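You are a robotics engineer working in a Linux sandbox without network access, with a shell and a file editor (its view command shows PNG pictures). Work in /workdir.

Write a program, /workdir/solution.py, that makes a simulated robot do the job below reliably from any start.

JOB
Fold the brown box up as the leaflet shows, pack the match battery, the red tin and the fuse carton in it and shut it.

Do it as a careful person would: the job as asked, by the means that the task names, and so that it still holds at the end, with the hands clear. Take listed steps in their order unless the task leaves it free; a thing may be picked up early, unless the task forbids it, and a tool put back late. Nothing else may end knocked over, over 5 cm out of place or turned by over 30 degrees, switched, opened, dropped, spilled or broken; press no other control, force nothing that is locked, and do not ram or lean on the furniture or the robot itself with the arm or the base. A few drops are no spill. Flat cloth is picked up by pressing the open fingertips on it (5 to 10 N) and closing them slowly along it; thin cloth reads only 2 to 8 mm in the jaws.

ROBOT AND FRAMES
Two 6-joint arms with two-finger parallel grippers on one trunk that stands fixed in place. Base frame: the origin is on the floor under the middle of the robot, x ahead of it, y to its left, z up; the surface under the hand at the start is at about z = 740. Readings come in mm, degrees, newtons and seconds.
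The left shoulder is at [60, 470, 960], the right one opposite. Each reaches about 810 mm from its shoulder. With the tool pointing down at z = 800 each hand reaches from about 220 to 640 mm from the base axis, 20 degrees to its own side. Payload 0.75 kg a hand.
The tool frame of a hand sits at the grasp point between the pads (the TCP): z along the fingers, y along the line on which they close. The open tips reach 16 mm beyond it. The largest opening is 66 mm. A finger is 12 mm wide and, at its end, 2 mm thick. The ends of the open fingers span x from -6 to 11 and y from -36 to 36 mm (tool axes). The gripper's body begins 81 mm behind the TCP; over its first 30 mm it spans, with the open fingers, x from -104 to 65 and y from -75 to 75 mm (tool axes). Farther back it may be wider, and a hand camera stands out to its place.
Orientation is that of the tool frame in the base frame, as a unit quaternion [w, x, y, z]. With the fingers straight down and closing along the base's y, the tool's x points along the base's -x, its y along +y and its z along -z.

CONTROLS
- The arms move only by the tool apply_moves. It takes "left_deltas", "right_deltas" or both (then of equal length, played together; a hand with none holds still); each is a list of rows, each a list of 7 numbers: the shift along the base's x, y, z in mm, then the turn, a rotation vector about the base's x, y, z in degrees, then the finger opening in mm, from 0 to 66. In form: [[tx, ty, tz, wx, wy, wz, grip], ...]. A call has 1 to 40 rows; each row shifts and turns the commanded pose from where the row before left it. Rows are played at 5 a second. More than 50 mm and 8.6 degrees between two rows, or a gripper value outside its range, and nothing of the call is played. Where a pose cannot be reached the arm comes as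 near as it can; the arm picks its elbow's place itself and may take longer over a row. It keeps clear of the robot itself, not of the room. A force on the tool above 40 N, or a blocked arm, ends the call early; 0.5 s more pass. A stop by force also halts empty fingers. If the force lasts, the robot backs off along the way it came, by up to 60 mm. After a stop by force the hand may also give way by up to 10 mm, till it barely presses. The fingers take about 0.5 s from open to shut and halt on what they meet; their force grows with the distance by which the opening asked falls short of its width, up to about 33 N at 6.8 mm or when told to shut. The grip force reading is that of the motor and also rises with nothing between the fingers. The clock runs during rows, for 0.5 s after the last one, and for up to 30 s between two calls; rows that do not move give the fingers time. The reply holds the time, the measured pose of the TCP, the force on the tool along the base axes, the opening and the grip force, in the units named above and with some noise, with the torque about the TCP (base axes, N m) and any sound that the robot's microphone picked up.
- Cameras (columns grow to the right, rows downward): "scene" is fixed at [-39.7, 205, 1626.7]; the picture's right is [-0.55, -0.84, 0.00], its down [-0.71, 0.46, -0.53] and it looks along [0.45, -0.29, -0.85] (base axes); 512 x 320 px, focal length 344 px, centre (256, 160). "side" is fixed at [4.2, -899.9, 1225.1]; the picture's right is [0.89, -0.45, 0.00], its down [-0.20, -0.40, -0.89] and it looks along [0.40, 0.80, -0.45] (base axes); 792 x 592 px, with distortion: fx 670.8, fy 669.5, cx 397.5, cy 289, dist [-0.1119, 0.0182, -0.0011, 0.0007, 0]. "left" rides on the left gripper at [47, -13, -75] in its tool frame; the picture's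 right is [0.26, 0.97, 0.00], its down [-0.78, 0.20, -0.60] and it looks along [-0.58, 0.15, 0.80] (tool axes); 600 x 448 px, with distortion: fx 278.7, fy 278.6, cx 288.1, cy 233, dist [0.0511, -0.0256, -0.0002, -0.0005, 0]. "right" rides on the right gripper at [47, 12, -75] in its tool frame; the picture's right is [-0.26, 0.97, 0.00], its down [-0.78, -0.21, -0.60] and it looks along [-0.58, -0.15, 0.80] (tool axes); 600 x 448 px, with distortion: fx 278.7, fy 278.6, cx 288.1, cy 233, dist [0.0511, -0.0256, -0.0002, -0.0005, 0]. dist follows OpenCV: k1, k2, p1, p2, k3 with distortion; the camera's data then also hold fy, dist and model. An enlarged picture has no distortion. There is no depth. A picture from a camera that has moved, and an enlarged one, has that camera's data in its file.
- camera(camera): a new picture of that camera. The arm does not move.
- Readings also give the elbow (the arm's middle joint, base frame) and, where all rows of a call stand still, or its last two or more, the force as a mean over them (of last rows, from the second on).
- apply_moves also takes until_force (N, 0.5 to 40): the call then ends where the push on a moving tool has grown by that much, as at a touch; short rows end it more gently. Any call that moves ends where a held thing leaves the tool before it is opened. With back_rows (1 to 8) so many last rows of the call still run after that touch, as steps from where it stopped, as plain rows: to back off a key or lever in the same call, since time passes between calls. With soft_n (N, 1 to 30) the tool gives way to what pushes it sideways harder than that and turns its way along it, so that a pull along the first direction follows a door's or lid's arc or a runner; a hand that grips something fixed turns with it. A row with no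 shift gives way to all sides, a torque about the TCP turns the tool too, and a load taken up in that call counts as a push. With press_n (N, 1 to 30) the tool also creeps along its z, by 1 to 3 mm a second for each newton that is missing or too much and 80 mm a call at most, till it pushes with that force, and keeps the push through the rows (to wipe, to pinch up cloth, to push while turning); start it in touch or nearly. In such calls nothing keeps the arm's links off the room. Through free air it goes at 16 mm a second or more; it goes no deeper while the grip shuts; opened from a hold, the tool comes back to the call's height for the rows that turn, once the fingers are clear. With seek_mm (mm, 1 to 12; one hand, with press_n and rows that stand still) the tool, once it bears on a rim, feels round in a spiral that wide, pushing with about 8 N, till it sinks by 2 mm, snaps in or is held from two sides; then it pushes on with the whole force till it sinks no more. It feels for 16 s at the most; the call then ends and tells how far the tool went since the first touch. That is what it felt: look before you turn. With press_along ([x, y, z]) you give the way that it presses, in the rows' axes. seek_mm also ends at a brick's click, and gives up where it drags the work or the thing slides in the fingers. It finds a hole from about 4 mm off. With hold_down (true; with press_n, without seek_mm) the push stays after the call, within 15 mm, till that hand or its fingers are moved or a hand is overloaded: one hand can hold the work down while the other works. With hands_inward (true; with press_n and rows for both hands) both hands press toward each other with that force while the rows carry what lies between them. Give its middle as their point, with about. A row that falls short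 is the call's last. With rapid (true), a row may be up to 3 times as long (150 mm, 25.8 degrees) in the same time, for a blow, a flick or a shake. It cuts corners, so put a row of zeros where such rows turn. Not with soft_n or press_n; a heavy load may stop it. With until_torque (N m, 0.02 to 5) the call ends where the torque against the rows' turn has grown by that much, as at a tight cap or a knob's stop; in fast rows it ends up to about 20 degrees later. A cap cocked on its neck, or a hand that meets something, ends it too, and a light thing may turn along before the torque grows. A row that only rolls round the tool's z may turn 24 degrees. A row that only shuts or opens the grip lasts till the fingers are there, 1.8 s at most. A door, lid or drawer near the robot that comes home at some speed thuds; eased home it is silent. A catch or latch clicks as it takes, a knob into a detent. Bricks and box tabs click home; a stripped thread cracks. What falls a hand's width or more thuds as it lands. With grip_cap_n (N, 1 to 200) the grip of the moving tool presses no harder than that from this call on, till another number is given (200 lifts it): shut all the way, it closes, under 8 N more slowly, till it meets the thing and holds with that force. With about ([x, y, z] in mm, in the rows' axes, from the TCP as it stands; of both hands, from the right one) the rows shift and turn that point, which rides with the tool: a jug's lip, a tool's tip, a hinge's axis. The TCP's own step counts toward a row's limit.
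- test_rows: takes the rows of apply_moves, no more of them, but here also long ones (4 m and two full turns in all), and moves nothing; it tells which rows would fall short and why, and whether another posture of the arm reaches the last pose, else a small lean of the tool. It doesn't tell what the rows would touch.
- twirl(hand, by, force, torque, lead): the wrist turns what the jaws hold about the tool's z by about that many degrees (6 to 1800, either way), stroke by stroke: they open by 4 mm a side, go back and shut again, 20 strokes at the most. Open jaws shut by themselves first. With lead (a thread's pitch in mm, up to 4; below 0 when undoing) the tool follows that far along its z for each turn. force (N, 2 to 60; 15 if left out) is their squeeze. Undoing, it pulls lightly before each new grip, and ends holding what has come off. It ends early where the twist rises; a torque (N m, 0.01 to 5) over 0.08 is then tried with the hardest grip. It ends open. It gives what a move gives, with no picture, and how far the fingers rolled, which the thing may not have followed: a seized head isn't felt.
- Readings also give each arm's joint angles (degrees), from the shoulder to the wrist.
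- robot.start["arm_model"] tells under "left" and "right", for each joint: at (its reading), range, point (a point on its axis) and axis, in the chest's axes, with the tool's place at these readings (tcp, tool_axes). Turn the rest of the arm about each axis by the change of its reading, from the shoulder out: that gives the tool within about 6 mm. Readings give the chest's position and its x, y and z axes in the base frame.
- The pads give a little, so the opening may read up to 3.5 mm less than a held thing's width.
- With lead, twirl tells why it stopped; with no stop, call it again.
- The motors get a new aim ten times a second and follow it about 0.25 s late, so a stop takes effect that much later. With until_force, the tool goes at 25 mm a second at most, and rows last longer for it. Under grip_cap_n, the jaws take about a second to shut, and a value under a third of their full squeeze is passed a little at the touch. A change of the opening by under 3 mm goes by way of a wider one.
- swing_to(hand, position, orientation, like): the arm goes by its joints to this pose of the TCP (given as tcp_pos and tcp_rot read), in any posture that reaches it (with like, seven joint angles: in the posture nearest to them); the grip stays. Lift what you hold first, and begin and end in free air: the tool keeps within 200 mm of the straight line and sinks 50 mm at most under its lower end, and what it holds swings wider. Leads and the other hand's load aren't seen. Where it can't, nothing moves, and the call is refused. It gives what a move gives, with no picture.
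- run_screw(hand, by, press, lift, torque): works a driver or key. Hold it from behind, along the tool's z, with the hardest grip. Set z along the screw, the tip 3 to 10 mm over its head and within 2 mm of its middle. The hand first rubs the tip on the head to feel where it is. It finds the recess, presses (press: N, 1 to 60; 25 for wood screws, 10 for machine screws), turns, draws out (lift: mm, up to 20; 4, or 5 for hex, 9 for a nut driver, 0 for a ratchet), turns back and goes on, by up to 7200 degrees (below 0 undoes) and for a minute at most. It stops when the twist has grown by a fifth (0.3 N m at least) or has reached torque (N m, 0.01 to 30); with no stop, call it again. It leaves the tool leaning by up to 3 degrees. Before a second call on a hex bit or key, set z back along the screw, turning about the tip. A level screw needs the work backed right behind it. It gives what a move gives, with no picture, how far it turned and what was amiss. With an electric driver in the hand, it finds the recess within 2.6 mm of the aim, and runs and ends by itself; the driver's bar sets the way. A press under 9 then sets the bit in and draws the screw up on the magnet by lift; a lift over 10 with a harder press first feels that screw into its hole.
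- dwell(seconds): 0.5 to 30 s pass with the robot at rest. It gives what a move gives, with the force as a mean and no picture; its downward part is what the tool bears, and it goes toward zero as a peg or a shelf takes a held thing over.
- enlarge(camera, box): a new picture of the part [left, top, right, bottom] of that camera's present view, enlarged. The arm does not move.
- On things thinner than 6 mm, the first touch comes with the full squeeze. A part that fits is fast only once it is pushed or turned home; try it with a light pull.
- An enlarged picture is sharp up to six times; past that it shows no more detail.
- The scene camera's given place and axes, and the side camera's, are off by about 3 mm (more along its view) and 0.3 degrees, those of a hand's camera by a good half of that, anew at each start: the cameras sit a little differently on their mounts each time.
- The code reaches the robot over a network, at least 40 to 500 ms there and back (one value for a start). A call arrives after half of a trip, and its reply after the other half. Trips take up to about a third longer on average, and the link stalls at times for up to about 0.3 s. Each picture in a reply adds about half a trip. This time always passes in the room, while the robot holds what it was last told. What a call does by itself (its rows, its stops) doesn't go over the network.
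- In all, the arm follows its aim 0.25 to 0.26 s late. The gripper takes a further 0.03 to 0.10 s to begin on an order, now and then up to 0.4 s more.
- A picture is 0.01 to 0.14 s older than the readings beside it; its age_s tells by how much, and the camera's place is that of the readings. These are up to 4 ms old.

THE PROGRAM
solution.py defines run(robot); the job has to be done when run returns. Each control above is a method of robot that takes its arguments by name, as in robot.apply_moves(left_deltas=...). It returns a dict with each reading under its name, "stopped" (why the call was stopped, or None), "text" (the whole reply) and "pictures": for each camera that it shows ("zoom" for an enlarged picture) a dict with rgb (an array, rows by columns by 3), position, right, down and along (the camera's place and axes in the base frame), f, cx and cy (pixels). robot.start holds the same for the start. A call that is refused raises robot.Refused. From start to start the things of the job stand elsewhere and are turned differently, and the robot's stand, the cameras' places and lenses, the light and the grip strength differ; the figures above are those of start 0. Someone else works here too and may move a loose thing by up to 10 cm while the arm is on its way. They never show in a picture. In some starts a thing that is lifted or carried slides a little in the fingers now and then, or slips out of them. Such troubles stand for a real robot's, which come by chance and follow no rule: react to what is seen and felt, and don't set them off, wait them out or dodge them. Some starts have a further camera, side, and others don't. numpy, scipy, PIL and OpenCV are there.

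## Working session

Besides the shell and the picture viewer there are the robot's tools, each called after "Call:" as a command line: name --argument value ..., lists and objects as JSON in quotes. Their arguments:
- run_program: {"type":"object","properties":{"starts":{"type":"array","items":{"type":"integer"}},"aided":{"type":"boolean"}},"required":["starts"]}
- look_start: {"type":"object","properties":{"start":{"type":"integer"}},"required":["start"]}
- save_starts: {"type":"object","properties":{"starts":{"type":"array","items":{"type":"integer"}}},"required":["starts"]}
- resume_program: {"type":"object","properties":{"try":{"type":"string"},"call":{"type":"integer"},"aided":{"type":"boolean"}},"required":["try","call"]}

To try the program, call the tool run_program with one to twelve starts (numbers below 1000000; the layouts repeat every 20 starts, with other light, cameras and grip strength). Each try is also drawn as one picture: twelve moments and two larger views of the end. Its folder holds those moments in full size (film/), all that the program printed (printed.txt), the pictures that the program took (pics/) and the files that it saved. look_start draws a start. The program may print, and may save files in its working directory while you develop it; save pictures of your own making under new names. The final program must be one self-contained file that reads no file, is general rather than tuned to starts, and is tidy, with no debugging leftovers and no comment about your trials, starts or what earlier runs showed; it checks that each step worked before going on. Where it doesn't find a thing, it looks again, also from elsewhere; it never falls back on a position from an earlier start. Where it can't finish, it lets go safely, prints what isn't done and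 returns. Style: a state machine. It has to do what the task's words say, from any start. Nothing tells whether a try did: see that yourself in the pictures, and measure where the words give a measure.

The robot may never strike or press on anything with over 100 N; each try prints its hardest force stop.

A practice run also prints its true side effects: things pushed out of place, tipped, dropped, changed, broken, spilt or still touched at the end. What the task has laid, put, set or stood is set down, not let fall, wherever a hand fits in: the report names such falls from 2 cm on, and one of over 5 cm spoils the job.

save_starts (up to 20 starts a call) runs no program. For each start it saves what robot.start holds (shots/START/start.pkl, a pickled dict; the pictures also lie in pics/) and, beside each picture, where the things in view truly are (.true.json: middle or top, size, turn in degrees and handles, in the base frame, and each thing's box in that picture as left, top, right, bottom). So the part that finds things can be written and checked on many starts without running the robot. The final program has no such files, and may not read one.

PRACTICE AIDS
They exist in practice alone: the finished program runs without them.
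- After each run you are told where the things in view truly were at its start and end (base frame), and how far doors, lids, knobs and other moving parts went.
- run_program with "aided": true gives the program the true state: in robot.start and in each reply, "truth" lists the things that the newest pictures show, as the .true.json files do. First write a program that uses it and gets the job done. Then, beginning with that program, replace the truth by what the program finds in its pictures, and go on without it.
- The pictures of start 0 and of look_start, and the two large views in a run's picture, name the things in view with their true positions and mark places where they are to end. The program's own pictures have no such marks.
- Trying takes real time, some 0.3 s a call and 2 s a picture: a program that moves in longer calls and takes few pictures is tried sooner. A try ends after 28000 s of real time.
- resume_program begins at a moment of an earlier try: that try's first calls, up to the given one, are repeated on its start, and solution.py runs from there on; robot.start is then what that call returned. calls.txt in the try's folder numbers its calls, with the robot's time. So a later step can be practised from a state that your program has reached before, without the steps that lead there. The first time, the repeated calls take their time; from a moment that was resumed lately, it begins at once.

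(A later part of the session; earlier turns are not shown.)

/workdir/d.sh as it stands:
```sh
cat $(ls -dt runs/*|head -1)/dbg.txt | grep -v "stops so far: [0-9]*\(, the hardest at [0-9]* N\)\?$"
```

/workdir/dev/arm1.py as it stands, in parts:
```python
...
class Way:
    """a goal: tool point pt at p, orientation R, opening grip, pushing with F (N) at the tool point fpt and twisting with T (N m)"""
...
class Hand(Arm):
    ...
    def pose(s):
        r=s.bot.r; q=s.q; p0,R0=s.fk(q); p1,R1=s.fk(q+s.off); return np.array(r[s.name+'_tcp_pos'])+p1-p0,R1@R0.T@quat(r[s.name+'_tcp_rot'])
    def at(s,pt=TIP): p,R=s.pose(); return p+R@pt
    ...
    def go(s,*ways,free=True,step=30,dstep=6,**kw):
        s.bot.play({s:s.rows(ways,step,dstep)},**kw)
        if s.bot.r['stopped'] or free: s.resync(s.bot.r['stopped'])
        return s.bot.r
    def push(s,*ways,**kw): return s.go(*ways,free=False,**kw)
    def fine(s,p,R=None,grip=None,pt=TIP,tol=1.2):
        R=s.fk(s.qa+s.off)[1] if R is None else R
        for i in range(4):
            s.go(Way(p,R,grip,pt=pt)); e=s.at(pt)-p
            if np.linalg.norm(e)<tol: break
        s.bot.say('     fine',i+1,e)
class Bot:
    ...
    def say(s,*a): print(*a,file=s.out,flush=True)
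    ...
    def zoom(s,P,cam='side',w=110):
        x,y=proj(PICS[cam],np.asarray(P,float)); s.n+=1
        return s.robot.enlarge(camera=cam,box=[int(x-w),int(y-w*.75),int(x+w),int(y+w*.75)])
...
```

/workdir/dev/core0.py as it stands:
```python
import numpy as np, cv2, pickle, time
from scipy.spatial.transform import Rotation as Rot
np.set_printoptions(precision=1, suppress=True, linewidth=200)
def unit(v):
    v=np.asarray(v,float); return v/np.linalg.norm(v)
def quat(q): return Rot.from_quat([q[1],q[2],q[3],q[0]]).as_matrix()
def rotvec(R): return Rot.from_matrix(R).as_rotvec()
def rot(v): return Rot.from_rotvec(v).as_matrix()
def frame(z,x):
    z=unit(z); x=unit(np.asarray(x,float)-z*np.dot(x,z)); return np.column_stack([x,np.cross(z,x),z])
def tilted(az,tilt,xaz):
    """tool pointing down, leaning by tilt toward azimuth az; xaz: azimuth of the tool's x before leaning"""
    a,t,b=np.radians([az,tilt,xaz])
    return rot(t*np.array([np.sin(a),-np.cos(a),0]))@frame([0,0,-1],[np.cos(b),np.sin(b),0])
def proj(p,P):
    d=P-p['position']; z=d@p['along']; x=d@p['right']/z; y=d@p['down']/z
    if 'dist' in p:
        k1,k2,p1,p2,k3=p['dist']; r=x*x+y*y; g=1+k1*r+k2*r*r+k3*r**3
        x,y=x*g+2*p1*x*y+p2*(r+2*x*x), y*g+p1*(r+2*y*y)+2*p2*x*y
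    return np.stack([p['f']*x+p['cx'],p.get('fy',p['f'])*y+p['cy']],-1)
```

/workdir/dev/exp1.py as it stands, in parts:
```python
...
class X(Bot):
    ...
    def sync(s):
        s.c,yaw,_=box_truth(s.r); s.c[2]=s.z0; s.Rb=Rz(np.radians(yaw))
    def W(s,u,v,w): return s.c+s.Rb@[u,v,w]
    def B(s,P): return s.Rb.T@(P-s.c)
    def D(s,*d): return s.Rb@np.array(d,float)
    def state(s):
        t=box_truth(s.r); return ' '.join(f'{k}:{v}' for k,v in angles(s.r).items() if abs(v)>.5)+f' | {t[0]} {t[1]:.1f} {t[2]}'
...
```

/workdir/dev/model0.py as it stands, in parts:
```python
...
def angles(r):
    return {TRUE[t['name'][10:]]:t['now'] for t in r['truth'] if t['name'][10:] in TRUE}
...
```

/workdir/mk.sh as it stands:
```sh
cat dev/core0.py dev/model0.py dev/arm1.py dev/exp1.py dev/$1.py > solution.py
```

```bash
cd /workdir; for r in 021 022 023 024; do echo == $r; grep -v ">>" runs/${r}_start15/dbg.txt | cut -c1-190 | head -48; done; tail -3 runs/023_start15/calls.txt | cut -c1-200
```

```text
== 021
     fine 3 [-0.  -0.8 -0.6]
8 dragged [ 22.2 -16.2  33.1] F [ 1.8  3.6 -4.7] gap 65.8 0.0  | [ 329. -156.  741.] -5.0 0
     fine 4 [-0.4 -2.3 -2.5]
14 20.7 down in 90.7 -0.1 4.11 out 156.4 0.2 1.05 phi -2.7 F [1.7 1.8 3.2] Tv 0.09 g 65.8 0.1  [ 329. -156.] 0
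15 23.4 press in 90.8 1.2 0.70 out 156.5 1.8 -2.16 phi -2.5 F [-5.3 -5.6 21. ] Tv 0.79 g 65.8 0.0  [ 330. -156.] 0
16 24.4 level 1.15 in 91.1 0.3 0.75 out 156.7 0.9 -2.20 phi -2.6 F [-10.6  -9.7  22.3] Tv -0.05 g 65.7 0.1  [ 330. -155.] 0
17 25.4 level -0.07 in 91.1 0.5 0.65 out 156.8 0.9 -2.31 phi -2.6 F [-8.5 -6.9 25.2] Tv 0.28 g 65.7 0.1  [ 330. -155.] 0
18 31.2 close in 90.7 1.3 0.92 out 150.6 1.8 -1.79 phi -2.6 F [-6.6 -6.6 23.8] Tv 0.89 g 60.0 12.2  [ 333. -155.] 0
19 33.1 roll in 91.0 0.8 0.66 out 150.7 1.4 2.53 phi 1.8 F [-0.6 -1.7 25.4] Tv 1.19 g 59.7 11.8 side+:5.5 [ 333. -154.] 0
20 34.7 roll in 91.0 0.7 0.90 out 150.1 1.2 8.97 phi 7.8 F [-0.5 -1.5 27.4] Tv 1.25 g 59.6 10.1 side+:12.6 [ 333. -154.] 0
21 36.3 roll in 91.3 0.9 1.03 out 148.4 1.5 14.61 phi 13.4 F [-0.2 -3.5 28.9] Tv 1.25 g 58.7 11.7 side+:19.3 [ 333. -154.] 0
22 38.4 roll in 91.1 1.3 1.21 out 114.6 1.6 9.28 phi 18.9 F [-2.4 -2.1 20.6] Tv 0.30 g 24.9 0.0 side+:3.4 [ 339. -152.] 0
== 022
0 31.2 start in 90.7 1.5 0.72 out 150.6 2.0 -1.99 phi -2.6 F [-6.1 -5.8 25.5] Tv 0.94 g 60.0 12.6  [ 333. -155.] 0
2 32.9 roll in 91.1 1.0 0.64 out 151.3 1.6 1.17 phi 0.5 F [-3.4 -4.3 29.1] Tv 1.33 g 60.2 12.2 side+:3.9 [ 333. -154.] 0
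3 34.1 roll in 91.4 1.2 0.76 out 150.9 1.7 4.81 phi 3.9 F [-2.7 -2.7 27.7] Tv 1.26 g 59.6 11.3 side+:7.9 [ 333. -154.] 0
4 35.3 roll in 91.6 1.3 0.75 out 150.7 2.1 7.88 phi 6.9 F [-3.  -2.9 27.5] Tv 1.35 g 59.5 11.0 side+:11.5 [ 333. -154.] 0
5 37.2 roll in 90.7 1.4 1.03 out 149.2 2.2 11.15 phi 9.8 F [-2.2 -1.8 26.6] Tv 1.27 g 59.4 12.4 side+:15.1 [ 334. -154.] 0
7 38.9 roll in 90.7 1.5 1.00 out 148.0 2.2 14.63 phi 13.4 F [-2.  -2.5 28.6] Tv 1.26 g 58.9 11.3 side+:19.3 [ 334. -154.] 0
8 41.0 roll in 90.6 0.7 1.11 out 127.7 1.1 12.03 phi 16.4 F [-4.6 -2.7 21.9] Tv 0.50 g 38.7 0.0 side+:4.2 [ 340. -152.] 0
== 023
1 31.2 close in 91.0 1.2 0.76 out 150.8 1.8 -2.01 phi -2.7 F [-6.1 -5.1 25. ] Tv 0.90 g 59.9 16.3  [ 333. -155.] 0
2 32.7 pull in 91.2 1.4 0.80 out 150.8 1.9 -1.29 phi -2.0 F [ 1.7 -1.1 27.2] Tv 1.12 g 59.6 15.5 side+:0.9 [ 333. -155.] 0
3 34.3 roll in 90.9 0.2 0.91 out 150.5 0.7 3.87 phi 2.8 F [ 4.3  0.6 27.9] Tv 1.17 g 59.7 15.3 side+:6.8 [ 333. -154.] 0
4 36.4 roll in 90.9 0.3 1.20 out 149.1 0.7 10.76 phi 9.3 F [ 8.7  2.7 26.1] Tv 1.10 g 59.0 15.7 side+:14.5 [ 333. -154.] 0
5 38.6 roll in 90.7 0.2 1.45 out 147.1 0.5 17.01 phi 15.4 F [10.4  4.8 27.7] Tv 0.90 g 58.5 15.4 side+:21.8 [ 333. -154.] 0
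6 40.7 roll in 90.6 0.4 1.76 out 144.4 0.7 22.64 phi 21.2 F [12.9  5.1 27.3] Tv 0.66 g 57.7 16.2 side+:28.6 [ 333. -154.] 0
7 42.9 roll in 90.5 1.3 1.64 out 141.4 1.7 27.46 phi 26.9 F [14.3  6.2 28.2] Tv 0.46 g 57.1 15.6 side+:35.2 [ 331. -153.] 0
8 44.6 roll in 95.1 1.4 2.13 out 139.3 1.4 30.23 phi 32.4 F [12.2  3.2 24.8] Tv 0.36 g 52.4 11.7 side+:39.2 [ 326. -151.] 0
9 46.2 roll in 101.8 1.7 2.54 out 138.8 1.6 31.36 phi 37.9 F [ 9.1 -1.7 32. ] Tv 0.37 g 46.9 16.0 side+:40.5 [ 319. -151.] 0
10 47.9 roll in 101.0 1.7 2.75 out 135.0 1.4 35.05 phi 43.5 F [ 9.4  0.9 32.8] Tv 0.32 g 46.9 15.7 side+:46.0 [ 319. -151.] 0
11 49.9 roll in 99.7 0.4 0.82 out 99.7 0.4 0.82 phi 47.8 F [ 7.5  2.8 18.4] Tv -0.43 g 0.0 10.7 side+:19.8 [ 319. -152.] 0
== 024
1 56.5 held in 101.1 -0.0 1.41 out 101.1 -0.0 1.41 phi 41.9 F [-0.  -3.8 23. ] Tv -0.14 g 0.0 0.1 side+:20.2 [ 314. -153.] 0
2 57.7 open in 101.1 -0.2 1.65 out 146.2 -0.3 44.18 phi 43.3 F [ 9.7  1.5 22.6] Tv -0.19 g 62.0 0.0 side+:18.7 [ 311. -153.] 0
4 60.3 up in 94.9 0.7 38.44 out 158.0 1.5 58.50 phi 17.7 F [-0.6 -0.2 -4.1] Tv -0.08 g 66.2 0.1 side+:18.6 [ 280. -157.] 0
     fine 4 [ 0.9 -0.   0. ]
9 66.2 straddle in 128.2 0.2 25.51 out 165.6 -0.1 2.53 phi -31.6 F [-2.3 -2.2 -2.2] Tv -0.14 g 43.9 0.1 side+:18.6 [ 280. -157.] 0
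10 67.8 pinch in 135.6 0.6 23.04 out 140.0 0.6 20.38 phi -30.8 F [9.6 5.5 5.1] Tv 0.44 g 5.2 32.4 side+:33.1 [ 257. -154.] 0
11 70.3 bend in 136.0 -1.5 22.23 out 142.2 -1.6 20.12 phi -18.9 F [8.6 5.4 4.5] Tv 0.43 g 6.5 33.2 side+:31.2 [ 229. -150.] 0
13 72.7 rest in 94.5 8.7 61.36 out 160.0 13.6 60.44 phi -0.7 F [ 0.2 -0.5 -3.4] Tv -0.07 g 65.7 0.1 side+:22.0 fear-:1.2 [ 219. -155.] 0
13 78.3 rest5 in 95.4 9.7 63.50 out 160.9 14.5 62.69 phi -0.6 F [ 0.8  1.6 -4. ] Tv -0.04 g 65.7 0.0 side+:22.0 fear-:1.2 [ 219. -155.] 0
     fine 2 [-0.6  0.7 -0.6]
16 81.8 straddle in 125.8 0.6 23.76 out 164.8 0.7 2.94 phi -28.1 F [0.1 2.  1.5] Tv -0.08 g 44.2 0.1 side+:22.0 fear-:1.2 [ 219. -155.] 0
17 83.5 pinch in 121.3 -0.9 25.99 out 125.1 -1.0 24.02 phi -27.1 F [10.6  2.6 18. ] Tv 0.59 g 4.3 32.4 side+:49.8 fear-:0.8 [ 217. -156.] 0
18 85.7 bend in 112.4 -0.7 29.35 out 120.6 -0.9 29.55 phi 1.4 F [ 7.2 -8.8 35.7] Tv 0.76 g 8.2 33.1 side+:66.5 fear-:0.7 [ 217. -156.] 0
20 87.5 rest in 66.9 2.7 43.38 out 132.5 6.4 40.46 phi -2.4 F [ 0.3 -0.2 -4.6] Tv -0.04 g 65.8 0.1 side+:38.6 fear-:0.8 [ 214. -155.] 9
20 93.1 rest5 in 67.9 3.6 45.17 out 133.5 7.3 42.43 phi -2.2 F [ 0.3  0.1 -4.8] Tv -0.06 g 65.8 0.1 side+:38.3 [ 214. -155.] 9
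     fine 3 [ 0.4 -0.1 -0.3]
24 96.9 straddle in 113.4 3.0 24.00 out 156.5 3.8 14.96 phi -11.8 F [-3.6 -3.6  1. ] Tv 0.16 g 44.1 0.1 side+:37.8 fear-:-1.5 [ 213. -156.] 0
25 98.5 pinch in 116.0 0.7 32.04 out 120.7 0.6 31.20 phi -10.1 F [ 5.6 -4.4 31.2] Tv 0.58 g 4.8 33.4 side+:63.1 side-:-0.7 fear-:-1.4 [ 214. -156.] 0
26 99.5 bend in 116.4 0.6 31.39 out 121.7 0.5 30.45 phi -10.2 F [-0.8 -0.6  6.7] Tv 0.23 g 5.3 32.9 side+:61.8 side-:-0.7 fear-:-1.4 [ 214. -156.] 0
26 120.2 held in 114.0 1.6 32.89 out 118.0 1.6 32.16 phi -10.2 F [-0.9 -0.5  5.9] Tv 0.34 g 4.1 33.3 side+:66.5 side-:-0.7 fear-:-1.4 [ 215. -156.] 0
27 122.0 rest in 95.6 3.9 66.58 out 161.7 7.0 66.55 phi -0.0 F [-0.9 -0.7 -4.6] Tv -0.09 g 66.1 0.0 side+:37.9 [ 210. -157.] 0
27 127.6 rest5 in 96.5 4.8 68.18 out 162.6 7.8 68.33 phi 0.1 F [ 0.2  1.7 -3.7] Tv -0.07 g 66.1 0.0 side+:37.9 [ 210. -157.] 0
     fine 1 [-0.1 -0.9 -0.1]
29 130.1 straddle in 112.4 -0.9 24.13 out 155.5 -1.0 14.98 phi -12.0 F [0.9 1.4 1.5] Tv 0.04 g 44.1 0.0 side+:37.9 [ 210. -157.] 0
30 131.7 pinch in 117.0 -2.2 30.81 out 122.3 -2.3 29.79 phi -10.8 F [ 6.5 -3.8 29.8] Tv 0.65 g 5.4 33.1 side+:60.5 [ 211. -154.] 0
31 132.8 bend in 118.0 -1.2 30.33 out 124.0 -1.3 29.22 phi -10.5 F [-1.7 -3.7  8.4] Tv 0.26 g 6.1 33.5 side+:59.0 [ 210. -154.] 0
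33 135.4 rest in 97.2 1.8 65.16 out 163.0 4.2 65.01 phi -0.1 F [ 0.  -0.6 -3.6] Tv -0.08 g 65.8 0.1 side+:37.8 side-:0.6 fear-:0.7 [ 207. -153.] 0
33 141.0 rest5 in 97.8 2.9 67.06 out 163.6 5.3 67.09 phi 0.0 F [-0.4  0.4 -3.2] Tv -0.07 g 65.8 0.0 side+:37.8 side-:0.6 fear-:0.7 [ 207. -153.] 0
     fine 2 [ 0.5 -0.5  0. ]
36 144.1 straddle in 113.2 -0.5 24.17 out 156.0 -0.3 15.01 phi -12.1 F [-3.2 -5.6  1.4] Tv -0.09 g 43.8 0.0 side+:37.8 side-:0.6 fear-:0.7 [ 207. -153.] 0
37 145.8 pinch in 117.0 0.6 30.94 out 122.2 0.6 29.92 phi -11.0 F [ 6.  -3.3 28.9] Tv 0.64 g 5.3 32.9 side+:61.4 side-:0.7 [ 207. -151.] 0
38 146.8 bend in 117.0 0.8 30.62 out 122.6 0.8 29.58 phi -10.7 F [-1.3 -3.3  8.6] Tv 0.32 g 5.6 32.2 side+:60.7 side-:0.7 fear-:0.7 [ 207. -151.] 0
40 150.4 rest in 94.9 1.5 66.57 out 160.8 1.7 66.25 phi -0.3 F [-0.1 -0.  -4.2] Tv -0.13 g 65.9 0.1 side+:38.2 side-:1.1 fear-:0.9 [ 205. -153.] 10
40 156.1 rest5 in 95.6 2.1 68.57 out 161.5 2.4 68.23 phi -0.3 F [-0.2  0.9 -4.1] Tv -0.13 g 65.9 0.1 side+:38.2 side-:1.1 fear-:0.9 [ 205. -153.] 10
     fine 3 [-0.5 -0.2  0.2]
44 159.8 straddle in 110.9 -0.5 24.51 out 153.9 -0.6 15.46 phi -11.9 F [-2.3 -3.6 -1.8] Tv -0.15 g 43.9 0.0 side+:37.7 [ 206. -153.] 0
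45 161.4 pinch in 117.4 -0.6 31.44 out 122.5 -0.7 30.45 phi -10.9 F [ 4.8 -5.6 29.2] Tv 0.66 g 5.2 33.1 side+:60.3 [ 206. -153.] 0
46 162.5 bend in 118.1 -0.3 30.29 out 124.4 -0.4 29.12 phi -10.5 F [-2.2 -3.6  8.5] Tv 0.27 g 6.4 32.4 side+:57.9 [ 206. -153.] 0
48 166.5 rest in 94.9 4.6 64.88 out 161.1 5.7 64.95 phi 0.1 F [-0.6  0.5 -4.8] Tv -0.13 g 66.2 0.0 side+:39.8 side-:1.2 fear-:1.1 [ 203. -155.] 8
48 172.1 rest5 in 95.4 5.6 66.53 out 161.6 6.8 66.67 phi 0.1 F [-0.  -0.3 -4.6] Tv -0.15 g 66.2 0.1 side+:39.8 side-:1.2 fear-:1.1 [ 203. -155.] 8
     fine 1 [ 0.3  0.8 -0.3]
50 174.4 straddle in 111.7 0.9 24.13 out 154.7 0.9 16.26 phi -10.4 F [1.2 0.8 2.2] Tv 0.06 g 43.7 0.0 side+:39.4 side-:0.6 [ 203. -155.] 5
51 176.0 pinch in 113.1 -0.2 30.43 out 117.5 -0.3 29.70 phi -9.3 F [ 1.9 -8.8 31.5] Tv 0.46 g 4.5 32.8 side+:65.6 side-:-0.7 [ 204. -156.] 0
52 177.0 bend in 111.5 -0.6 30.58 out 115.6 -0.6 29.94 phi -9.0 F [-1.9 -1.   9.1] Tv 0.29 g 4.1 32.8 side+:68.5 side-:-0.6 [ 204. -155.] 0
52 197.7 held in 108.3 -1.0 31.97 out 110.9 -1.0 31.55 phi -9.2 F [-2.6 -1.7  5.6] Tv 0.31 g 2.6 33.0 side+:75.0 [ 207. -154.] 0
53 201.5 rest in 99.6 5.8 66.90 out 165.5 7.1 66.56 phi -0.3 F [-0.4 -0.1 -4. ] Tv -0.10 g 66.0 0.1 side+:40.3 side-:1.2 [ 201. -158.] 7
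53 207.1 rest5 in 100.1 6.9 69.04 out 166.0 8.3 68.59 phi -0.4 F [ 0.8  0.4 -4.2] Tv -0.08 g 66.0 0.0 side+:40.3 side-:1.2 [ 201. -158.] 7
26 46.2 s apply_moves
27 47.9 s apply_moves
28 49.9 s apply_moves
```

```bash
cd /workdir; cat > dev/e12.py <<'EOF'
def run(robot):
    b=X(robot,15); h=b.R
    V=0; H=101.5
    h.go(Way(h.at()+4*Z)); h.go(Way(h.at()+b.D(-20,0,20))); h.go(Way(h.at()+50*Z,b.Rb@tilted(0,0,-90))); b.sync(); b.rep('up',h)
    def RR(t): return b.Rb@tilted(0,t,-90)
    sg=np.sign(RR(0)[:,1]@b.D(1,0,0))
    def FO(g): return np.array([2.5,sg*g/2,16])
    def FI(g): return np.array([2.5,-sg*g/2,16])
    def rep(t):
        c,Rb=b.c,b.Rb; b.sync(); g=h.gap; i,o=b.B(h.at(FI(g))),b.B(h.at(FO(g))); z=b.Rb.T@h.pose()[1][:,2]
        b.say(b.n,b.r['clock'],t,'in %.1f %.1f %.1f'%tuple(i),'out %.1f %.1f %.1f'%tuple(o),'phi %.1f'%np.degrees(np.arctan2(z[0],-z[2])),'F',b.Rb.T@h.force,'Tv %.2f'%(b.Rb.T@h.torque)[1],'g',g,h.squeeze,b.state()); b.c,b.Rb=c,Rb
    for k,(cap,P,top) in enumerate([(12,24,48),(200,20,48),(200,15,48),(200,15,50)]):
        b.sync(); th=angles(b.r)['side+']; W=b.W
        uo=min(156,H+50*np.cos(np.radians(th))+12); g=min(66,uo-H+8+50*max(0,-np.cos(np.radians(th))))
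        h.go(Way(W(uo,V,75),RR(-2),g,pt=FO(g))); h.fine(W(uo,V,6),RR(-2),pt=FO(g)); rep('above')
        h.push(Way(W(uo,V,1),pt=FO(g)),Way(F=-P*Z,fpt=FI(g),n=3)); rep('press')
        h.push(Way(grip=0,F=-P*Z,fpt=FI(g),n=2),grip_cap_n=cap); rep('close')
        g=h.gap; p=h.at(FI(g)); p[2]=b.z0+3
        for t in np.linspace(0,top,5)[1:]:
            g=h.gap
            h.push(Way(p,RR(t),F=-P*Z,T=b.D(0,-min(.5,.016*t),0),pt=FI(g)),dstep=2); rep('roll')
        b.zoom(W(110,V,40),w=80)
        g=h.gap; back=top-30
        h.push(Way(p,RR(back),F=-5*Z,pt=FI(g)),dstep=4); rep('back')
        h.push(Way(p+3*Z,RR(back),grip=min(66,g+20),pt=FI(min(66,g+20))),grip_cap_n=200); rep('open')
        h.go(Way(h.at()+25*Z,RR(back/2)),Way(h.at()+70*Z,RR(0))); rep('rest')
EOF
sh mk.sh e12
```

```text
(no output)
```

Call:
resume_program --try "023_start15" --call 28 --aided true

```text
start 15: the program ran to its end; ended at 140 s after 59 calls; force stops 1, the hardest at 40 N; side effects: none; picture: runs/027_start15/film.png
truly, at the start (base frame, mm): brown box middle [316.0, -6.0, 741.0], turned 174.0 degrees; match battery middle [346.0, 224.0, 749.0], turned -81.0 degrees; brown box inside top [316.0, -8.0, 743.0], turned 174.0 degrees; red tin middle [516.0, 372.0, 751.0], turned 127.0 degrees; fuse carton middle [517.0, 255.0, 750.0], turned 170.0 degrees; brown box right side middle [189.0, 7.0, 741.0], turned to 0.0 degrees (shut 90.0, open 0.0); brown box front wall middle [327.0, 106.0, 741.0], turned to -0.0 degrees (shut 90.0, open 0.0); brown box back wall middle [304.0, -118.0, 741.0], turned to -0.0 degrees (shut 90.0, open 0.0); brown box wall top middle [330.0, 134.0, 741.0], turned to -0.0 degrees (shut 90.0, open 0.0); brown box right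 front ear middle [201.0, 119.0, 741.0], turned to -0.0 degrees (shut 90.0, open 0.0); brown box right back ear middle [178.0, -104.0, 741.0], turned to 0.0 degrees (shut 90.0, open 0.0); brown box left side middle [442.0, -19.0, 741.0], turned to 0.0 degrees (shut 90.0, open 0.0); brown box inner wall middle [333.0, 163.0, 741.0], turned to -0.0 degrees (shut 90.0, open 0.0); brown box left front ear middle [453.0, 93.0, 741.0], turned to -0.0 degrees (shut 90.0, open 0.0); brown box left back ear middle [431.0, -130.0, 741.0], turned to 0.0 degrees (shut 90.0, open 0.0); brown box lid middle [294.0, -224.0, 741.0], turned to 0.0 degrees (shut 90.0, open 0.0)
truly, at the end (base frame, mm): brown box middle [279.0, -163.0, 742.0], turned 177.0 degrees; match battery middle [346.0, 224.0, 749.0], turned -81.0 degrees; brown box inside top [279.0, -165.0, 743.0], turned 177.0 degrees; red tin middle [516.0, 372.0, 751.0], turned 127.0 degrees; fuse carton middle [517.0, 255.0, 750.0], turned 170.0 degrees; brown box left side middle [387.0, -168.0, 766.0], turned to 75.7 degrees (shut 90.0, open 0.0); brown box left front ear middle [392.0, -55.0, 766.0], turned to -0.4 degrees (shut 90.0, open 0.0); brown box left back ear middle [382.0, -279.0, 766.0], turned to -0.0 degrees (shut 90.0, open 0.0); brown box front wall middle [285.0, -51.0, 742.0], turned to 0.2 degrees (shut 90.0, open 0.0); brown box back wall middle [274.0, -275.0, 742.0], turned to -0.0 degrees (shut 90.0, open 0.0); brown box wall top middle [286.0, -22.0, 742.0], turned to -0.1 degrees (shut 90.0, open 0.0); brown box inner wall middle [287.0, 7.0, 742.0], turned to -0.1 degrees (shut 90.0, open 0.0); brown box left lid wing middle [386.0, -391.0, 742.0], turned to 0.3 degrees (shut 90.0, open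 0.0); brown box right side middle [152.0, -157.0, 742.0], turned to 0.2 degrees (shut 90.0, open 0.0); brown box lid middle [269.0, -382.0, 741.0], turned to 0.0 degrees (shut 90.0, open 0.0); brown box right front ear middle [158.0, -45.0, 742.0], turned to 0.1 degrees (shut 90.0, open 0.0)
truly, parts that move: brown box right side turns from 90 (shut) to 0 (open) degrees: 0 at the start, 0 to 0.4 on the way, 0.2 at the end; brown box front wall turns from 90 (shut) to 0 (open) degrees: -0 at the start, -0 to 0.6 on the way, 0.2 at the end; brown box back wall turns from 90 (shut) to 0 (open) degrees: -0 at the start, -0 to 0.4 on the way, -0 at the end; brown box wall top turns from 90 (shut) to 0 (open) degrees: -0 at the start, -0.1 to -0 on the way, -0.1 at the end; brown box right front ear turns from 90 (shut) to 0 (open) degrees: -0 at the start, -0 to 0.2 on the way, 0.1 at the end; brown box right back ear turns from 90 (shut) to 0 (open) degrees: 0 at the start, 0 to 0 on the way, -0 at the end; brown box left side turns from 90 (shut) to 0 (open) degrees: 0 at the start, 0 to 133.5 on the way, 75.7 at the end; brown box inner wall turns from 90 (shut) to 0 (open) degrees: -0 at the start, -0.1 to -0 on the way, -0.1 at the end
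```

```bash
cd /workdir; sh d.sh | cut -c1-200
```

```text
3 53.8 up [100.3  -1.   47.2] F [-4.8 -5.5  0.8] gap 0.0 11.6 side+:19.8 | [ 272. -163.  742.] -3.0 0
     fine 4 [-0.7  2.  -0.1]
8 58.5 above in 93.0 1.8 7.9 out 154.9 1.9 5.9 phi -1.8 F [ 4.1  4.5 -3.9] Tv -0.11 g 62.0 0.0 side+:19.8 | [ 272. -163.  742.] -3.0 0
9 60.0 press in 92.9 -0.2 2.8 out 155.2 0.0 0.8 phi -1.9 F [-1.7 -0.6 22.6] Tv 0.59 g 62.3 1.1 side+:19.8 | [ 272. -163.  741.] -3.0 0
10 66.3 close in 92.3 -0.2 2.8 out 145.9 0.5 0.7 phi -2.2 F [-6.5 -4.  27.1] Tv 0.59 g 53.7 9.2 side+:19.8 | [ 273. -163.  741.] -3.0 0
11 68.7 roll in 97.5 -0.3 3.7 out 144.0 0.1 13.6 phi 12.0 F [4.6 3.7 8.9] Tv 0.23 g 47.6 5.6 side+:35.9 | [ 271. -163.  741.] -3.0 0
12 70.8 roll in 100.6 -0.6 4.0 out 140.7 -0.5 21.6 phi 23.7 F [ 7.3  6.6 11.1] Tv 0.28 g 43.8 10.0 side+:46.9 | [ 269. -163.  741.] -3.0 0
13 73.3 roll in 100.2 0.7 3.9 out 135.7 1.2 29.4 phi 35.7 F [ 2.8  2.6 21.7] Tv 0.47 g 43.8 10.0 side+:59.2 | [ 268. -163.  741.] -4.0 0
14 75.2 roll in 99.8 0.6 4.5 out 128.7 1.0 36.3 phi 47.8 F [ 2.3  2.7 20.7] Tv 0.35 g 43.0 9.6 side+:71.5 | [ 268. -163.  741.] -4.0 0
16 78.2 back in 103.3 1.1 5.8 out 142.1 1.8 18.3 phi 17.8 F [-3.  -7.1 11.6] Tv 0.15 g 40.8 9.7 side+:42.6 | [ 268. -163.  741.] -4.0 0
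17 79.5 open in 100.4 3.9 8.1 out 160.2 4.1 27.7 phi 18.2 F [-0.9 -2.4 -0.4] Tv -0.06 g 63.0 0.1 side+:35.5 | [ 267. -163.  741.] -3.0 0
18 81.0 rest in 102.2 4.6 84.3 out 165.2 4.6 84.3 phi -0.0 F [-0.8  0.1 -3.5] Tv -0.09 g 63.0 0.0 side+:35.5 | [ 267. -163.  741.] -3.0 0
     fine 4 [-1.  -2.5 -3.1]
23 85.5 above in 91.6 -2.4 5.4 out 154.5 -2.6 2.9 phi -2.3 F [ 4.3  3.9 -3.9] Tv 0.01 g 63.0 0.0 side+:35.5 | [ 267. -163.  741.] -3.0 0
24 87.5 press in 91.2 -2.9 2.9 out 152.0 -2.7 0.4 phi -2.3 F [-1.8 -1.4 20.5] Tv 0.58 g 60.9 1.2 side+:35.5 | [ 267. -163.  741.] -3.0 0
   >> stops so far: 1, the hardest at 40 N | stopped in row 1 (right hand): the force on the tool passed its limit at 40 N (the readings are from after the stop); the commanded pose is now the measure
25 88.3 close in 99.8 -2.3 3.6 out 133.2 -2.4 2.0 phi -2.7 F [-0.2 -1.1  0.3] Tv -0.06 g 33.4 0.2 side+:44.4 | [ 270. -165.  742.] -2.0 0
26 90.6 roll in 99.6 -1.4 3.4 out 102.3 -1.4 3.9 phi 11.4 F [4.3 6.8 7.4] Tv 0.34 g 2.8 15.2 side+:95.5 | [ 281. -163.  741.] -3.0 0
27 92.4 roll in 98.8 -2.1 3.5 out 101.3 -2.1 4.6 phi 23.7 F [6.6 5.7 9.8] Tv 0.33 g 2.7 14.0 side+:107.8 | [ 274. -165.  741.] -4.0 0
28 94.2 roll in 98.4 -2.3 3.2 out 100.3 -2.2 4.6 phi 35.7 F [ 0.3 -0.1 21.8] Tv 0.72 g 2.4 13.3 side+:119.4 | [ 274. -165.  741.] -4.0 0
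29 96.6 roll in 97.9 -2.6 3.3 out 99.4 -2.6 4.9 phi 47.5 F [ 2.2  0.9 21.7] Tv 1.25 g 2.2 33.0 side+:131.3 | [ 274. -165.  741.] -4.0 0
31 99.0 back in 97.9 -1.8 4.1 out 99.9 -1.8 4.7 phi 18.3 F [-0.2 -2.9  0.5] Tv -0.04 g 2.1 32.9 side+:108.1 | [ 273. -165.  741.] -4.0 0
32 100.3 open in 98.9 -1.4 7.0 out 119.9 -1.2 13.8 phi 17.9 F [-1.1 -2.  -2.4] Tv -0.03 g 22.0 0.5 side+:78.2 | [ 269. -164.  742.] -3.0 0
33 101.8 rest in 99.2 -0.4 76.8 out 121.1 -0.3 76.6 phi -0.3 F [ 0.6  0.8 -4.6] Tv -0.14 g 21.9 0.1 side+:71.1 | [ 267. -164.  742.] -3.0 0
     fine 1 [-0.2 -0.7  0.9]
35 103.8 above in 93.5 -0.6 8.0 out 129.3 -0.7 6.9 phi -1.7 F [0.5 1.2 2.2] Tv 0.12 g 35.8 0.0 side+:71.1 | [ 267. -164.  742.] -3.0 0
36 105.3 press in 92.4 -1.4 3.0 out 128.8 -1.3 1.8 phi -1.8 F [-0.5 -0.9 23.7] Tv 0.55 g 36.4 2.1 side+:71.0 | [ 267. -164.  741.] -3.0 0
37 106.5 close in 99.4 -2.8 3.0 out 101.3 -2.8 3.0 phi -1.8 F [-3.7 -1.  25.3] Tv 0.28 g 1.9 33.1 side+:88.8 front:0.6 | [ 273. -162.  741.] -2.0 0
38 108.5 roll in 98.9 -2.6 3.3 out 100.6 -2.6 3.7 phi 11.7 F [5.1 5.5 7. ] Tv 0.34 g 1.8 32.9 side+:100.5 front:0.6 | [ 273. -162.  741.] -2.0 0
39 110.6 roll in 98.5 -2.5 3.4 out 100.3 -2.5 4.2 phi 23.8 F [2.  6.  7.3] Tv 0.43 g 1.9 32.9 side+:110.1 front:0.6 | [ 273. -162.  741.] -2.0 0
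40 112.6 roll in 98.2 -3.2 3.3 out 99.8 -3.3 4.4 phi 35.6 F [ 0.3  0.9 16.5] Tv 0.88 g 1.9 32.9 side+:119.8 front:0.6 | [ 273. -162.  741.] -2.0 0
41 114.4 roll in 97.7 -1.3 3.6 out 99.0 -1.3 5.0 phi 47.8 F [-2.1  3.  19.6] Tv 1.70 g 1.9 33.3 side+:131.2 | [ 273. -162.  741.] -3.0 0
43 116.8 back in 98.6 -1.1 4.0 out 100.3 -1.0 4.6 phi 18.3 F [-3.1 -4.1  2. ] Tv 0.00 g 1.8 33.1 side+:108.1 | [ 275. -163.  742.] -3.0 0
44 117.7 open in 99.5 -2.2 6.2 out 120.3 -2.2 12.9 phi 17.9 F [-1.5 -2.8 -2.7] Tv -0.06 g 21.9 0.7 side+:78.4 | [ 275. -163.  742.] -3.0 0
45 119.1 rest in 101.1 -2.5 75.7 out 122.9 -2.4 75.6 phi -0.2 F [-0.2  0.8 -4.4] Tv -0.08 g 21.8 0.0 side+:73.5 | [ 275. -163.  742.] -3.0 0
     fine 3 [-0.  -0.1 -0. ]
49 123.3 above in 93.8 0.0 7.1 out 127.4 -0.1 6.0 phi -1.8 F [1.2 0.9 0.8] Tv 0.14 g 33.6 0.0 side+:73.5 | [ 275. -163.  742.] -3.0 0
50 124.8 press in 93.8 0.2 2.7 out 128.1 0.0 1.9 phi -1.4 F [ 2.1  2.1 19. ] Tv 0.54 g 34.3 0.8 side+:73.4 | [ 275. -163.  741.] -3.0 0
51 126.0 close in 98.8 1.2 2.8 out 101.1 1.3 2.7 phi -2.0 F [-3.5 -0.8 21. ] Tv 0.16 g 2.3 32.9 side+:89.8 | [ 280. -162.  741.] -3.0 0
52 128.3 roll in 98.6 1.2 3.2 out 100.2 1.3 3.6 phi 12.4 F [4.6 5.  7.1] Tv 0.27 g 1.6 32.8 side+:102.3 | [ 280. -162.  741.] -3.0 0
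53 130.4 roll in 98.8 0.9 3.4 out 100.2 0.9 4.1 phi 24.9 F [3.7 4.1 6.5] Tv 0.35 g 1.6 33.1 side+:112.5 | [ 279. -162.  741.] -3.0 0
54 132.4 roll in 98.4 0.5 3.2 out 100.1 0.5 4.4 phi 37.4 F [-0.2  0.7 15.9] Tv 0.62 g 2.1 33.2 side+:121.9 | [ 279. -162.  741.] -3.0 0
55 134.4 roll in 98.2 0.4 3.5 out 99.4 0.4 4.9 phi 49.9 F [-0.3  1.6 15.9] Tv 1.42 g 1.8 32.6 side+:133.4 | [ 279. -162.  741.] -3.0 0
57 136.9 back in 98.5 1.6 4.0 out 100.0 1.6 4.6 phi 20.2 F [-1.6 -0.6  0.1] Tv 0.02 g 1.6 32.8 side+:110.0 | [ 280. -162.  741.] -3.0 0
58 138.2 open in 100.1 1.7 7.3 out 120.4 1.7 14.7 phi 20.0 F [-1.7 -1.7 -4.4] Tv -0.03 g 21.6 0.5 side+:80.1 | [ 279. -163.  742.] -3.0 0
59 139.7 rest in 98.7 2.9 79.3 out 120.2 2.9 79.3 phi 0.0 F [-0.1  0.8 -4.6] Tv -0.05 g 21.5 0.0 side+:75.7 | [ 279. -163.  742.] -3.0 0
```

```bash
cd /workdir; cat > dev/e13.py <<'EOF'
def run(robot):
    b=X(robot,15); h=b.R
    V=0; H=101.5
    def RR(t): return b.Rb@tilted(0,t,-90)
    sg=np.sign(RR(0)[:,1]@b.D(1,0,0))
    def FO(g): return np.array([2.5,sg*g/2,16])
    def FI(g): return np.array([2.5,-sg*g/2,16])
    def rep(t):
        c,Rb=b.c,b.Rb; b.sync(); g=h.gap; i,o=b.B(h.at(FI(g))),b.B(h.at(FO(g))); z=b.Rb.T@h.pose()[1][:,2]
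        b.say(b.n,b.r['clock'],t,'in %.1f %.1f %.1f'%tuple(i),'out %.1f %.1f %.1f'%tuple(o),'phi %.1f'%np.degrees(np.arctan2(z[0],-z[2])),'F',b.Rb.T@h.force,'Tv %.2f'%(b.Rb.T@h.torque)[1],'g',g,h.squeeze,b.state()); b.c,b.Rb=c,Rb
    def on(t,s): t=np.radians(t); return b.W(H-1.5+s*np.cos(t),V,3+s*np.sin(t))
    for k,(top,s,hold,rep_n) in enumerate([(46,4,30,1),(46,4,30,1),(46,4,0,6),(52,15,0,1),(58,25,0,1),(64,32,0,1)]):
        b.sync(); th=angles(b.r)['side+']; W=b.W
        h.go(Way(W(H+3,V,75),RR(0),40)); h.fine(W(H+3,V,s+4),RR(0))
        h.push(Way(on(90,s),grip=0,n=4)); rep('close')
        for j in range(rep_n):
            h.push(*[Way(on(90+t,s),RR(t),F=-6*Z,T=b.D(0,-min(.6,.016*t),0)) for t in np.linspace(0,top,6)],dstep=3); rep('roll')
            if hold: b.r=robot.dwell(seconds=hold); rep('held')
            if k>2: b.zoom(W(110,V,40),w=80)
            h.push(*[Way(on(90+t,s),RR(t)) for t in np.linspace(top,0,4)]); rep('back')
        h.push(Way(grip=40,n=2)); h.go(Way(h.at()+70*Z,RR(0))); rep('rest')
EOF
sh mk.sh e13
```

```text
(no output)
```

Call:
resume_program --try "027_start15" --call 88 --aided true

```text
refused: call: 1 to 87 in that try
```

```bash
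cd /workdir; sh d.sh | cut -c1-200; tail -3 runs/027_start15/calls.txt
```

```text
3 53.8 up [100.3  -1.   47.2] F [-4.8 -5.5  0.8] gap 0.0 11.6 side+:19.8 | [ 272. -163.  742.] -3.0 0
     fine 4 [-0.7  2.  -0.1]
8 58.5 above in 93.0 1.8 7.9 out 154.9 1.9 5.9 phi -1.8 F [ 4.1  4.5 -3.9] Tv -0.11 g 62.0 0.0 side+:19.8 | [ 272. -163.  742.] -3.0 0
9 60.0 press in 92.9 -0.2 2.8 out 155.2 0.0 0.8 phi -1.9 F [-1.7 -0.6 22.6] Tv 0.59 g 62.3 1.1 side+:19.8 | [ 272. -163.  741.] -3.0 0
10 66.3 close in 92.3 -0.2 2.8 out 145.9 0.5 0.7 phi -2.2 F [-6.5 -4.  27.1] Tv 0.59 g 53.7 9.2 side+:19.8 | [ 273. -163.  741.] -3.0 0
11 68.7 roll in 97.5 -0.3 3.7 out 144.0 0.1 13.6 phi 12.0 F [4.6 3.7 8.9] Tv 0.23 g 47.6 5.6 side+:35.9 | [ 271. -163.  741.] -3.0 0
12 70.8 roll in 100.6 -0.6 4.0 out 140.7 -0.5 21.6 phi 23.7 F [ 7.3  6.6 11.1] Tv 0.28 g 43.8 10.0 side+:46.9 | [ 269. -163.  741.] -3.0 0
13 73.3 roll in 100.2 0.7 3.9 out 135.7 1.2 29.4 phi 35.7 F [ 2.8  2.6 21.7] Tv 0.47 g 43.8 10.0 side+:59.2 | [ 268. -163.  741.] -4.0 0
14 75.2 roll in 99.8 0.6 4.5 out 128.7 1.0 36.3 phi 47.8 F [ 2.3  2.7 20.7] Tv 0.35 g 43.0 9.6 side+:71.5 | [ 268. -163.  741.] -4.0 0
16 78.2 back in 103.3 1.1 5.8 out 142.1 1.8 18.3 phi 17.8 F [-3.  -7.1 11.6] Tv 0.15 g 40.8 9.7 side+:42.6 | [ 268. -163.  741.] -4.0 0
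17 79.5 open in 100.4 3.9 8.1 out 160.2 4.1 27.7 phi 18.2 F [-0.9 -2.4 -0.4] Tv -0.06 g 63.0 0.1 side+:35.5 | [ 267. -163.  741.] -3.0 0
18 81.0 rest in 102.2 4.6 84.3 out 165.2 4.6 84.3 phi -0.0 F [-0.8  0.1 -3.5] Tv -0.09 g 63.0 0.0 side+:35.5 | [ 267. -163.  741.] -3.0 0
     fine 4 [-1.  -2.5 -3.1]
23 85.5 above in 91.6 -2.4 5.4 out 154.5 -2.6 2.9 phi -2.3 F [ 4.3  3.9 -3.9] Tv 0.01 g 63.0 0.0 side+:35.5 | [ 267. -163.  741.] -3.0 0
24 87.5 press in 91.2 -2.9 2.9 out 152.0 -2.7 0.4 phi -2.3 F [-1.8 -1.4 20.5] Tv 0.58 g 60.9 1.2 side+:35.5 | [ 267. -163.  741.] -3.0 0
   >> stops so far: 1, the hardest at 40 N | stopped in row 1 (right hand): the force on the tool passed its limit at 40 N (the readings are from after the stop); the commanded pose is now the measure
25 88.3 close in 99.8 -2.3 3.6 out 133.2 -2.4 2.0 phi -2.7 F [-0.2 -1.1  0.3] Tv -0.06 g 33.4 0.2 side+:44.4 | [ 270. -165.  742.] -2.0 0
26 90.6 roll in 99.6 -1.4 3.4 out 102.3 -1.4 3.9 phi 11.4 F [4.3 6.8 7.4] Tv 0.34 g 2.8 15.2 side+:95.5 | [ 281. -163.  741.] -3.0 0
27 92.4 roll in 98.8 -2.1 3.5 out 101.3 -2.1 4.6 phi 23.7 F [6.6 5.7 9.8] Tv 0.33 g 2.7 14.0 side+:107.8 | [ 274. -165.  741.] -4.0 0
28 94.2 roll in 98.4 -2.3 3.2 out 100.3 -2.2 4.6 phi 35.7 F [ 0.3 -0.1 21.8] Tv 0.72 g 2.4 13.3 side+:119.4 | [ 274. -165.  741.] -4.0 0
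29 96.6 roll in 97.9 -2.6 3.3 out 99.4 -2.6 4.9 phi 47.5 F [ 2.2  0.9 21.7] Tv 1.25 g 2.2 33.0 side+:131.3 | [ 274. -165.  741.] -4.0 0
31 99.0 back in 97.9 -1.8 4.1 out 99.9 -1.8 4.7 phi 18.3 F [-0.2 -2.9  0.5] Tv -0.04 g 2.1 32.9 side+:108.1 | [ 273. -165.  741.] -4.0 0
32 100.3 open in 98.9 -1.4 7.0 out 119.9 -1.2 13.8 phi 17.9 F [-1.1 -2.  -2.4] Tv -0.03 g 22.0 0.5 side+:78.2 | [ 269. -164.  742.] -3.0 0
33 101.8 rest in 99.2 -0.4 76.8 out 121.1 -0.3 76.6 phi -0.3 F [ 0.6  0.8 -4.6] Tv -0.14 g 21.9 0.1 side+:71.1 | [ 267. -164.  742.] -3.0 0
     fine 1 [-0.2 -0.7  0.9]
35 103.8 above in 93.5 -0.6 8.0 out 129.3 -0.7 6.9 phi -1.7 F [0.5 1.2 2.2] Tv 0.12 g 35.8 0.0 side+:71.1 | [ 267. -164.  742.] -3.0 0
36 105.3 press in 92.4 -1.4 3.0 out 128.8 -1.3 1.8 phi -1.8 F [-0.5 -0.9 23.7] Tv 0.55 g 36.4 2.1 side+:71.0 | [ 267. -164.  741.] -3.0 0
37 106.5 close in 99.4 -2.8 3.0 out 101.3 -2.8 3.0 phi -1.8 F [-3.7 -1.  25.3] Tv 0.28 g 1.9 33.1 side+:88.8 front:0.6 | [ 273. -162.  741.] -2.0 0
38 108.5 roll in 98.9 -2.6 3.3 out 100.6 -2.6 3.7 phi 11.7 F [5.1 5.5 7. ] Tv 0.34 g 1.8 32.9 side+:100.5 front:0.6 | [ 273. -162.  741.] -2.0 0
39 110.6 roll in 98.5 -2.5 3.4 out 100.3 -2.5 4.2 phi 23.8 F [2.  6.  7.3] Tv 0.43 g 1.9 32.9 side+:110.1 front:0.6 | [ 273. -162.  741.] -2.0 0
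40 112.6 roll in 98.2 -3.2 3.3 out 99.8 -3.3 4.4 phi 35.6 F [ 0.3  0.9 16.5] Tv 0.88 g 1.9 32.9 side+:119.8 front:0.6 | [ 273. -162.  741.] -2.0 0
41 114.4 roll in 97.7 -1.3 3.6 out 99.0 -1.3 5.0 phi 47.8 F [-2.1  3.  19.6] Tv 1.70 g 1.9 33.3 side+:131.2 | [ 273. -162.  741.] -3.0 0
43 116.8 back in 98.6 -1.1 4.0 out 100.3 -1.0 4.6 phi 18.3 F [-3.1 -4.1  2. ] Tv 0.00 g 1.8 33.1 side+:108.1 | [ 275. -163.  742.] -3.0 0
44 117.7 open in 99.5 -2.2 6.2 out 120.3 -2.2 12.9 phi 17.9 F [-1.5 -2.8 -2.7] Tv -0.06 g 21.9 0.7 side+:78.4 | [ 275. -163.  742.] -3.0 0
45 119.1 rest in 101.1 -2.5 75.7 out 122.9 -2.4 75.6 phi -0.2 F [-0.2  0.8 -4.4] Tv -0.08 g 21.8 0.0 side+:73.5 | [ 275. -163.  742.] -3.0 0
     fine 3 [-0.  -0.1 -0. ]
49 123.3 above in 93.8 0.0 7.1 out 127.4 -0.1 6.0 phi -1.8 F [1.2 0.9 0.8] Tv 0.14 g 33.6 0.0 side+:73.5 | [ 275. -163.  742.] -3.0 0
50 124.8 press in 93.8 0.2 2.7 out 128.1 0.0 1.9 phi -1.4 F [ 2.1  2.1 19. ] Tv 0.54 g 34.3 0.8 side+:73.4 | [ 275. -163.  741.] -3.0 0
51 126.0 close in 98.8 1.2 2.8 out 101.1 1.3 2.7 phi -2.0 F [-3.5 -0.8 21. ] Tv 0.16 g 2.3 32.9 side+:89.8 | [ 280. -162.  741.] -3.0 0
52 128.3 roll in 98.6 1.2 3.2 out 100.2 1.3 3.6 phi 12.4 F [4.6 5.  7.1] Tv 0.27 g 1.6 32.8 side+:102.3 | [ 280. -162.  741.] -3.0 0
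53 130.4 roll in 98.8 0.9 3.4 out 100.2 0.9 4.1 phi 24.9 F [3.7 4.1 6.5] Tv 0.35 g 1.6 33.1 side+:112.5 | [ 279. -162.  741.] -3.0 0
54 132.4 roll in 98.4 0.5 3.2 out 100.1 0.5 4.4 phi 37.4 F [-0.2  0.7 15.9] Tv 0.62 g 2.1 33.2 side+:121.9 | [ 279. -162.  741.] -3.0 0
55 134.4 roll in 98.2 0.4 3.5 out 99.4 0.4 4.9 phi 49.9 F [-0.3  1.6 15.9] Tv 1.42 g 1.8 32.6 side+:133.4 | [ 279. -162.  741.] -3.0 0
57 136.9 back in 98.5 1.6 4.0 out 100.0 1.6 4.6 phi 20.2 F [-1.6 -0.6  0.1] Tv 0.02 g 1.6 32.8 side+:110.0 | [ 280. -162.  741.] -3.0 0
58 138.2 open in 100.1 1.7 7.3 out 120.4 1.7 14.7 phi 20.0 F [-1.7 -1.7 -4.4] Tv -0.03 g 21.6 0.5 side+:80.1 | [ 279. -163.  742.] -3.0 0
59 139.7 rest in 98.7 2.9 79.3 out 120.2 2.9 79.3 phi 0.0 F [-0.1  0.8 -4.6] Tv -0.05 g 21.5 0.0 side+:75.7 | [ 279. -163.  742.] -3.0 0
85 136.9 s apply_moves
86 138.2 s apply_moves
87 139.7 s apply_moves
```

Call:
resume_program --try "027_start15" --call 87 --aided true

```text
start 15: the program ran to its end; ended at 335 s after 72 calls; force stops 1, the hardest at 40 N; side effects: none; picture: runs/028_start15/film.png
truly, at the start (base frame, mm): brown box middle [316.0, -6.0, 741.0], turned 174.0 degrees; match battery middle [346.0, 224.0, 749.0], turned -81.0 degrees; brown box inside top [316.0, -8.0, 743.0], turned 174.0 degrees; red tin middle [516.0, 372.0, 751.0], turned 127.0 degrees; fuse carton middle [517.0, 255.0, 750.0], turned 170.0 degrees; brown box right side middle [189.0, 7.0, 741.0], turned to 0.0 degrees (shut 90.0, open 0.0); brown box front wall middle [327.0, 106.0, 741.0], turned to -0.0 degrees (shut 90.0, open 0.0); brown box back wall middle [304.0, -118.0, 741.0], turned to -0.0 degrees (shut 90.0, open 0.0); brown box wall top middle [330.0, 134.0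, 741.0], turned to -0.0 degrees (shut 90.0, open 0.0); brown box right front ear middle [201.0, 119.0, 741.0], turned to -0.0 degrees (shut 90.0, open 0.0); brown box right back ear middle [178.0, -104.0, 741.0], turned to 0.0 degrees (shut 90.0, open 0.0); brown box left side middle [442.0, -19.0, 741.0], turned to 0.0 degrees (shut 90.0, open 0.0); brown box inner wall middle [333.0, 163.0, 741.0], turned to -0.0 degrees (shut 90.0, open 0.0); brown box left front ear middle [453.0, 93.0, 741.0], turned to -0.0 degrees (shut 90.0, open 0.0); brown box left back ear middle [431.0, -130.0, 741.0], turned to 0.0 degrees (shut 90.0, open 0.0); brown box lid middle [294.0, -224.0, 741.0], turned to 0.0 degrees (shut 90.0, open 0.0)
truly, at the end (base frame, mm): brown box middle [283.0, -181.0, 742.0], turned 179.0 degrees; match battery middle [346.0, 224.0, 749.0], turned -81.0 degrees; brown box inside top [283.0, -183.0, 743.0], turned 179.0 degrees; red tin middle [516.0, 372.0, 751.0], turned 127.0 degrees; fuse carton middle [517.0, 255.0, 750.0], turned 170.0 degrees; brown box left side middle [388.0, -182.0, 767.0], turned to 83.5 degrees (shut 90.0, open 0.0); brown box left front ear middle [390.0, -70.0, 767.0], turned to -0.9 degrees (shut 90.0, open 0.0); brown box left back ear middle [387.0, -294.0, 767.0], turned to -1.1 degrees (shut 90.0, open 0.0); brown box front wall middle [285.0, -69.0, 742.0], turned to 0.7 degrees (shut 90.0, open 0.0); brown box back wall middle [282.0, -293.0, 742.0], turned to -0.3 degrees (shut 90.0, open 0.0); brown box wall top middle [286.0, -40.0, 742.0], turned to 0.0 degrees (shut 90.0, open 0.0); brown box inner wall middle [286.0, -11.0, 742.0], turned to -0.0 degrees (shut 90.0, open 0.0); brown box left lid wing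 middle [397.0, -405.0, 742.0], turned to 0.2 degrees (shut 90.0, open 0.0); brown box right side middle [156.0, -179.0, 742.0], turned to 0.7 degrees (shut 90.0, open 0.0); brown box lid middle [280.0, -400.0, 741.0], turned to 0.2 degrees (shut 90.0, open 0.0); brown box right front ear middle [158.0, -67.0, 742.0], turned to 1.0 degrees (shut 90.0, open 0.0)
truly, parts that move: brown box right side turns from 90 (shut) to 0 (open) degrees: 0 at the start, 0 to 0.8 on the way, 0.7 at the end; brown box front wall turns from 90 (shut) to 0 (open) degrees: -0 at the start, -0 to 1 on the way, 0.7 at the end; brown box back wall turns from 90 (shut) to 0 (open) degrees: -0 at the start, -0.9 to 0.4 on the way, -0.3 at the end; brown box wall top turns from 90 (shut) to 0 (open) degrees: -0 at the start, -0.1 to -0 on the way, 0 at the end; brown box right front ear turns from 90 (shut) to 0 (open) degrees: -0 at the start, -0 to 1.1 on the way, 1 at the end; brown box right back ear turns from 90 (shut) to 0 (open) degrees: 0 at the start, -0.1 to 0.2 on the way, 0.2 at the end; brown box left side turns from 90 (shut) to 0 (open) degrees: 0 at the start, 0 to 141.2 on the way, 83.5 at the end; brown box inner wall turns from 90 (shut) to 0 (open) degrees: -0 at the start, -0.1 to -0 on the way, -0 at the end
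```

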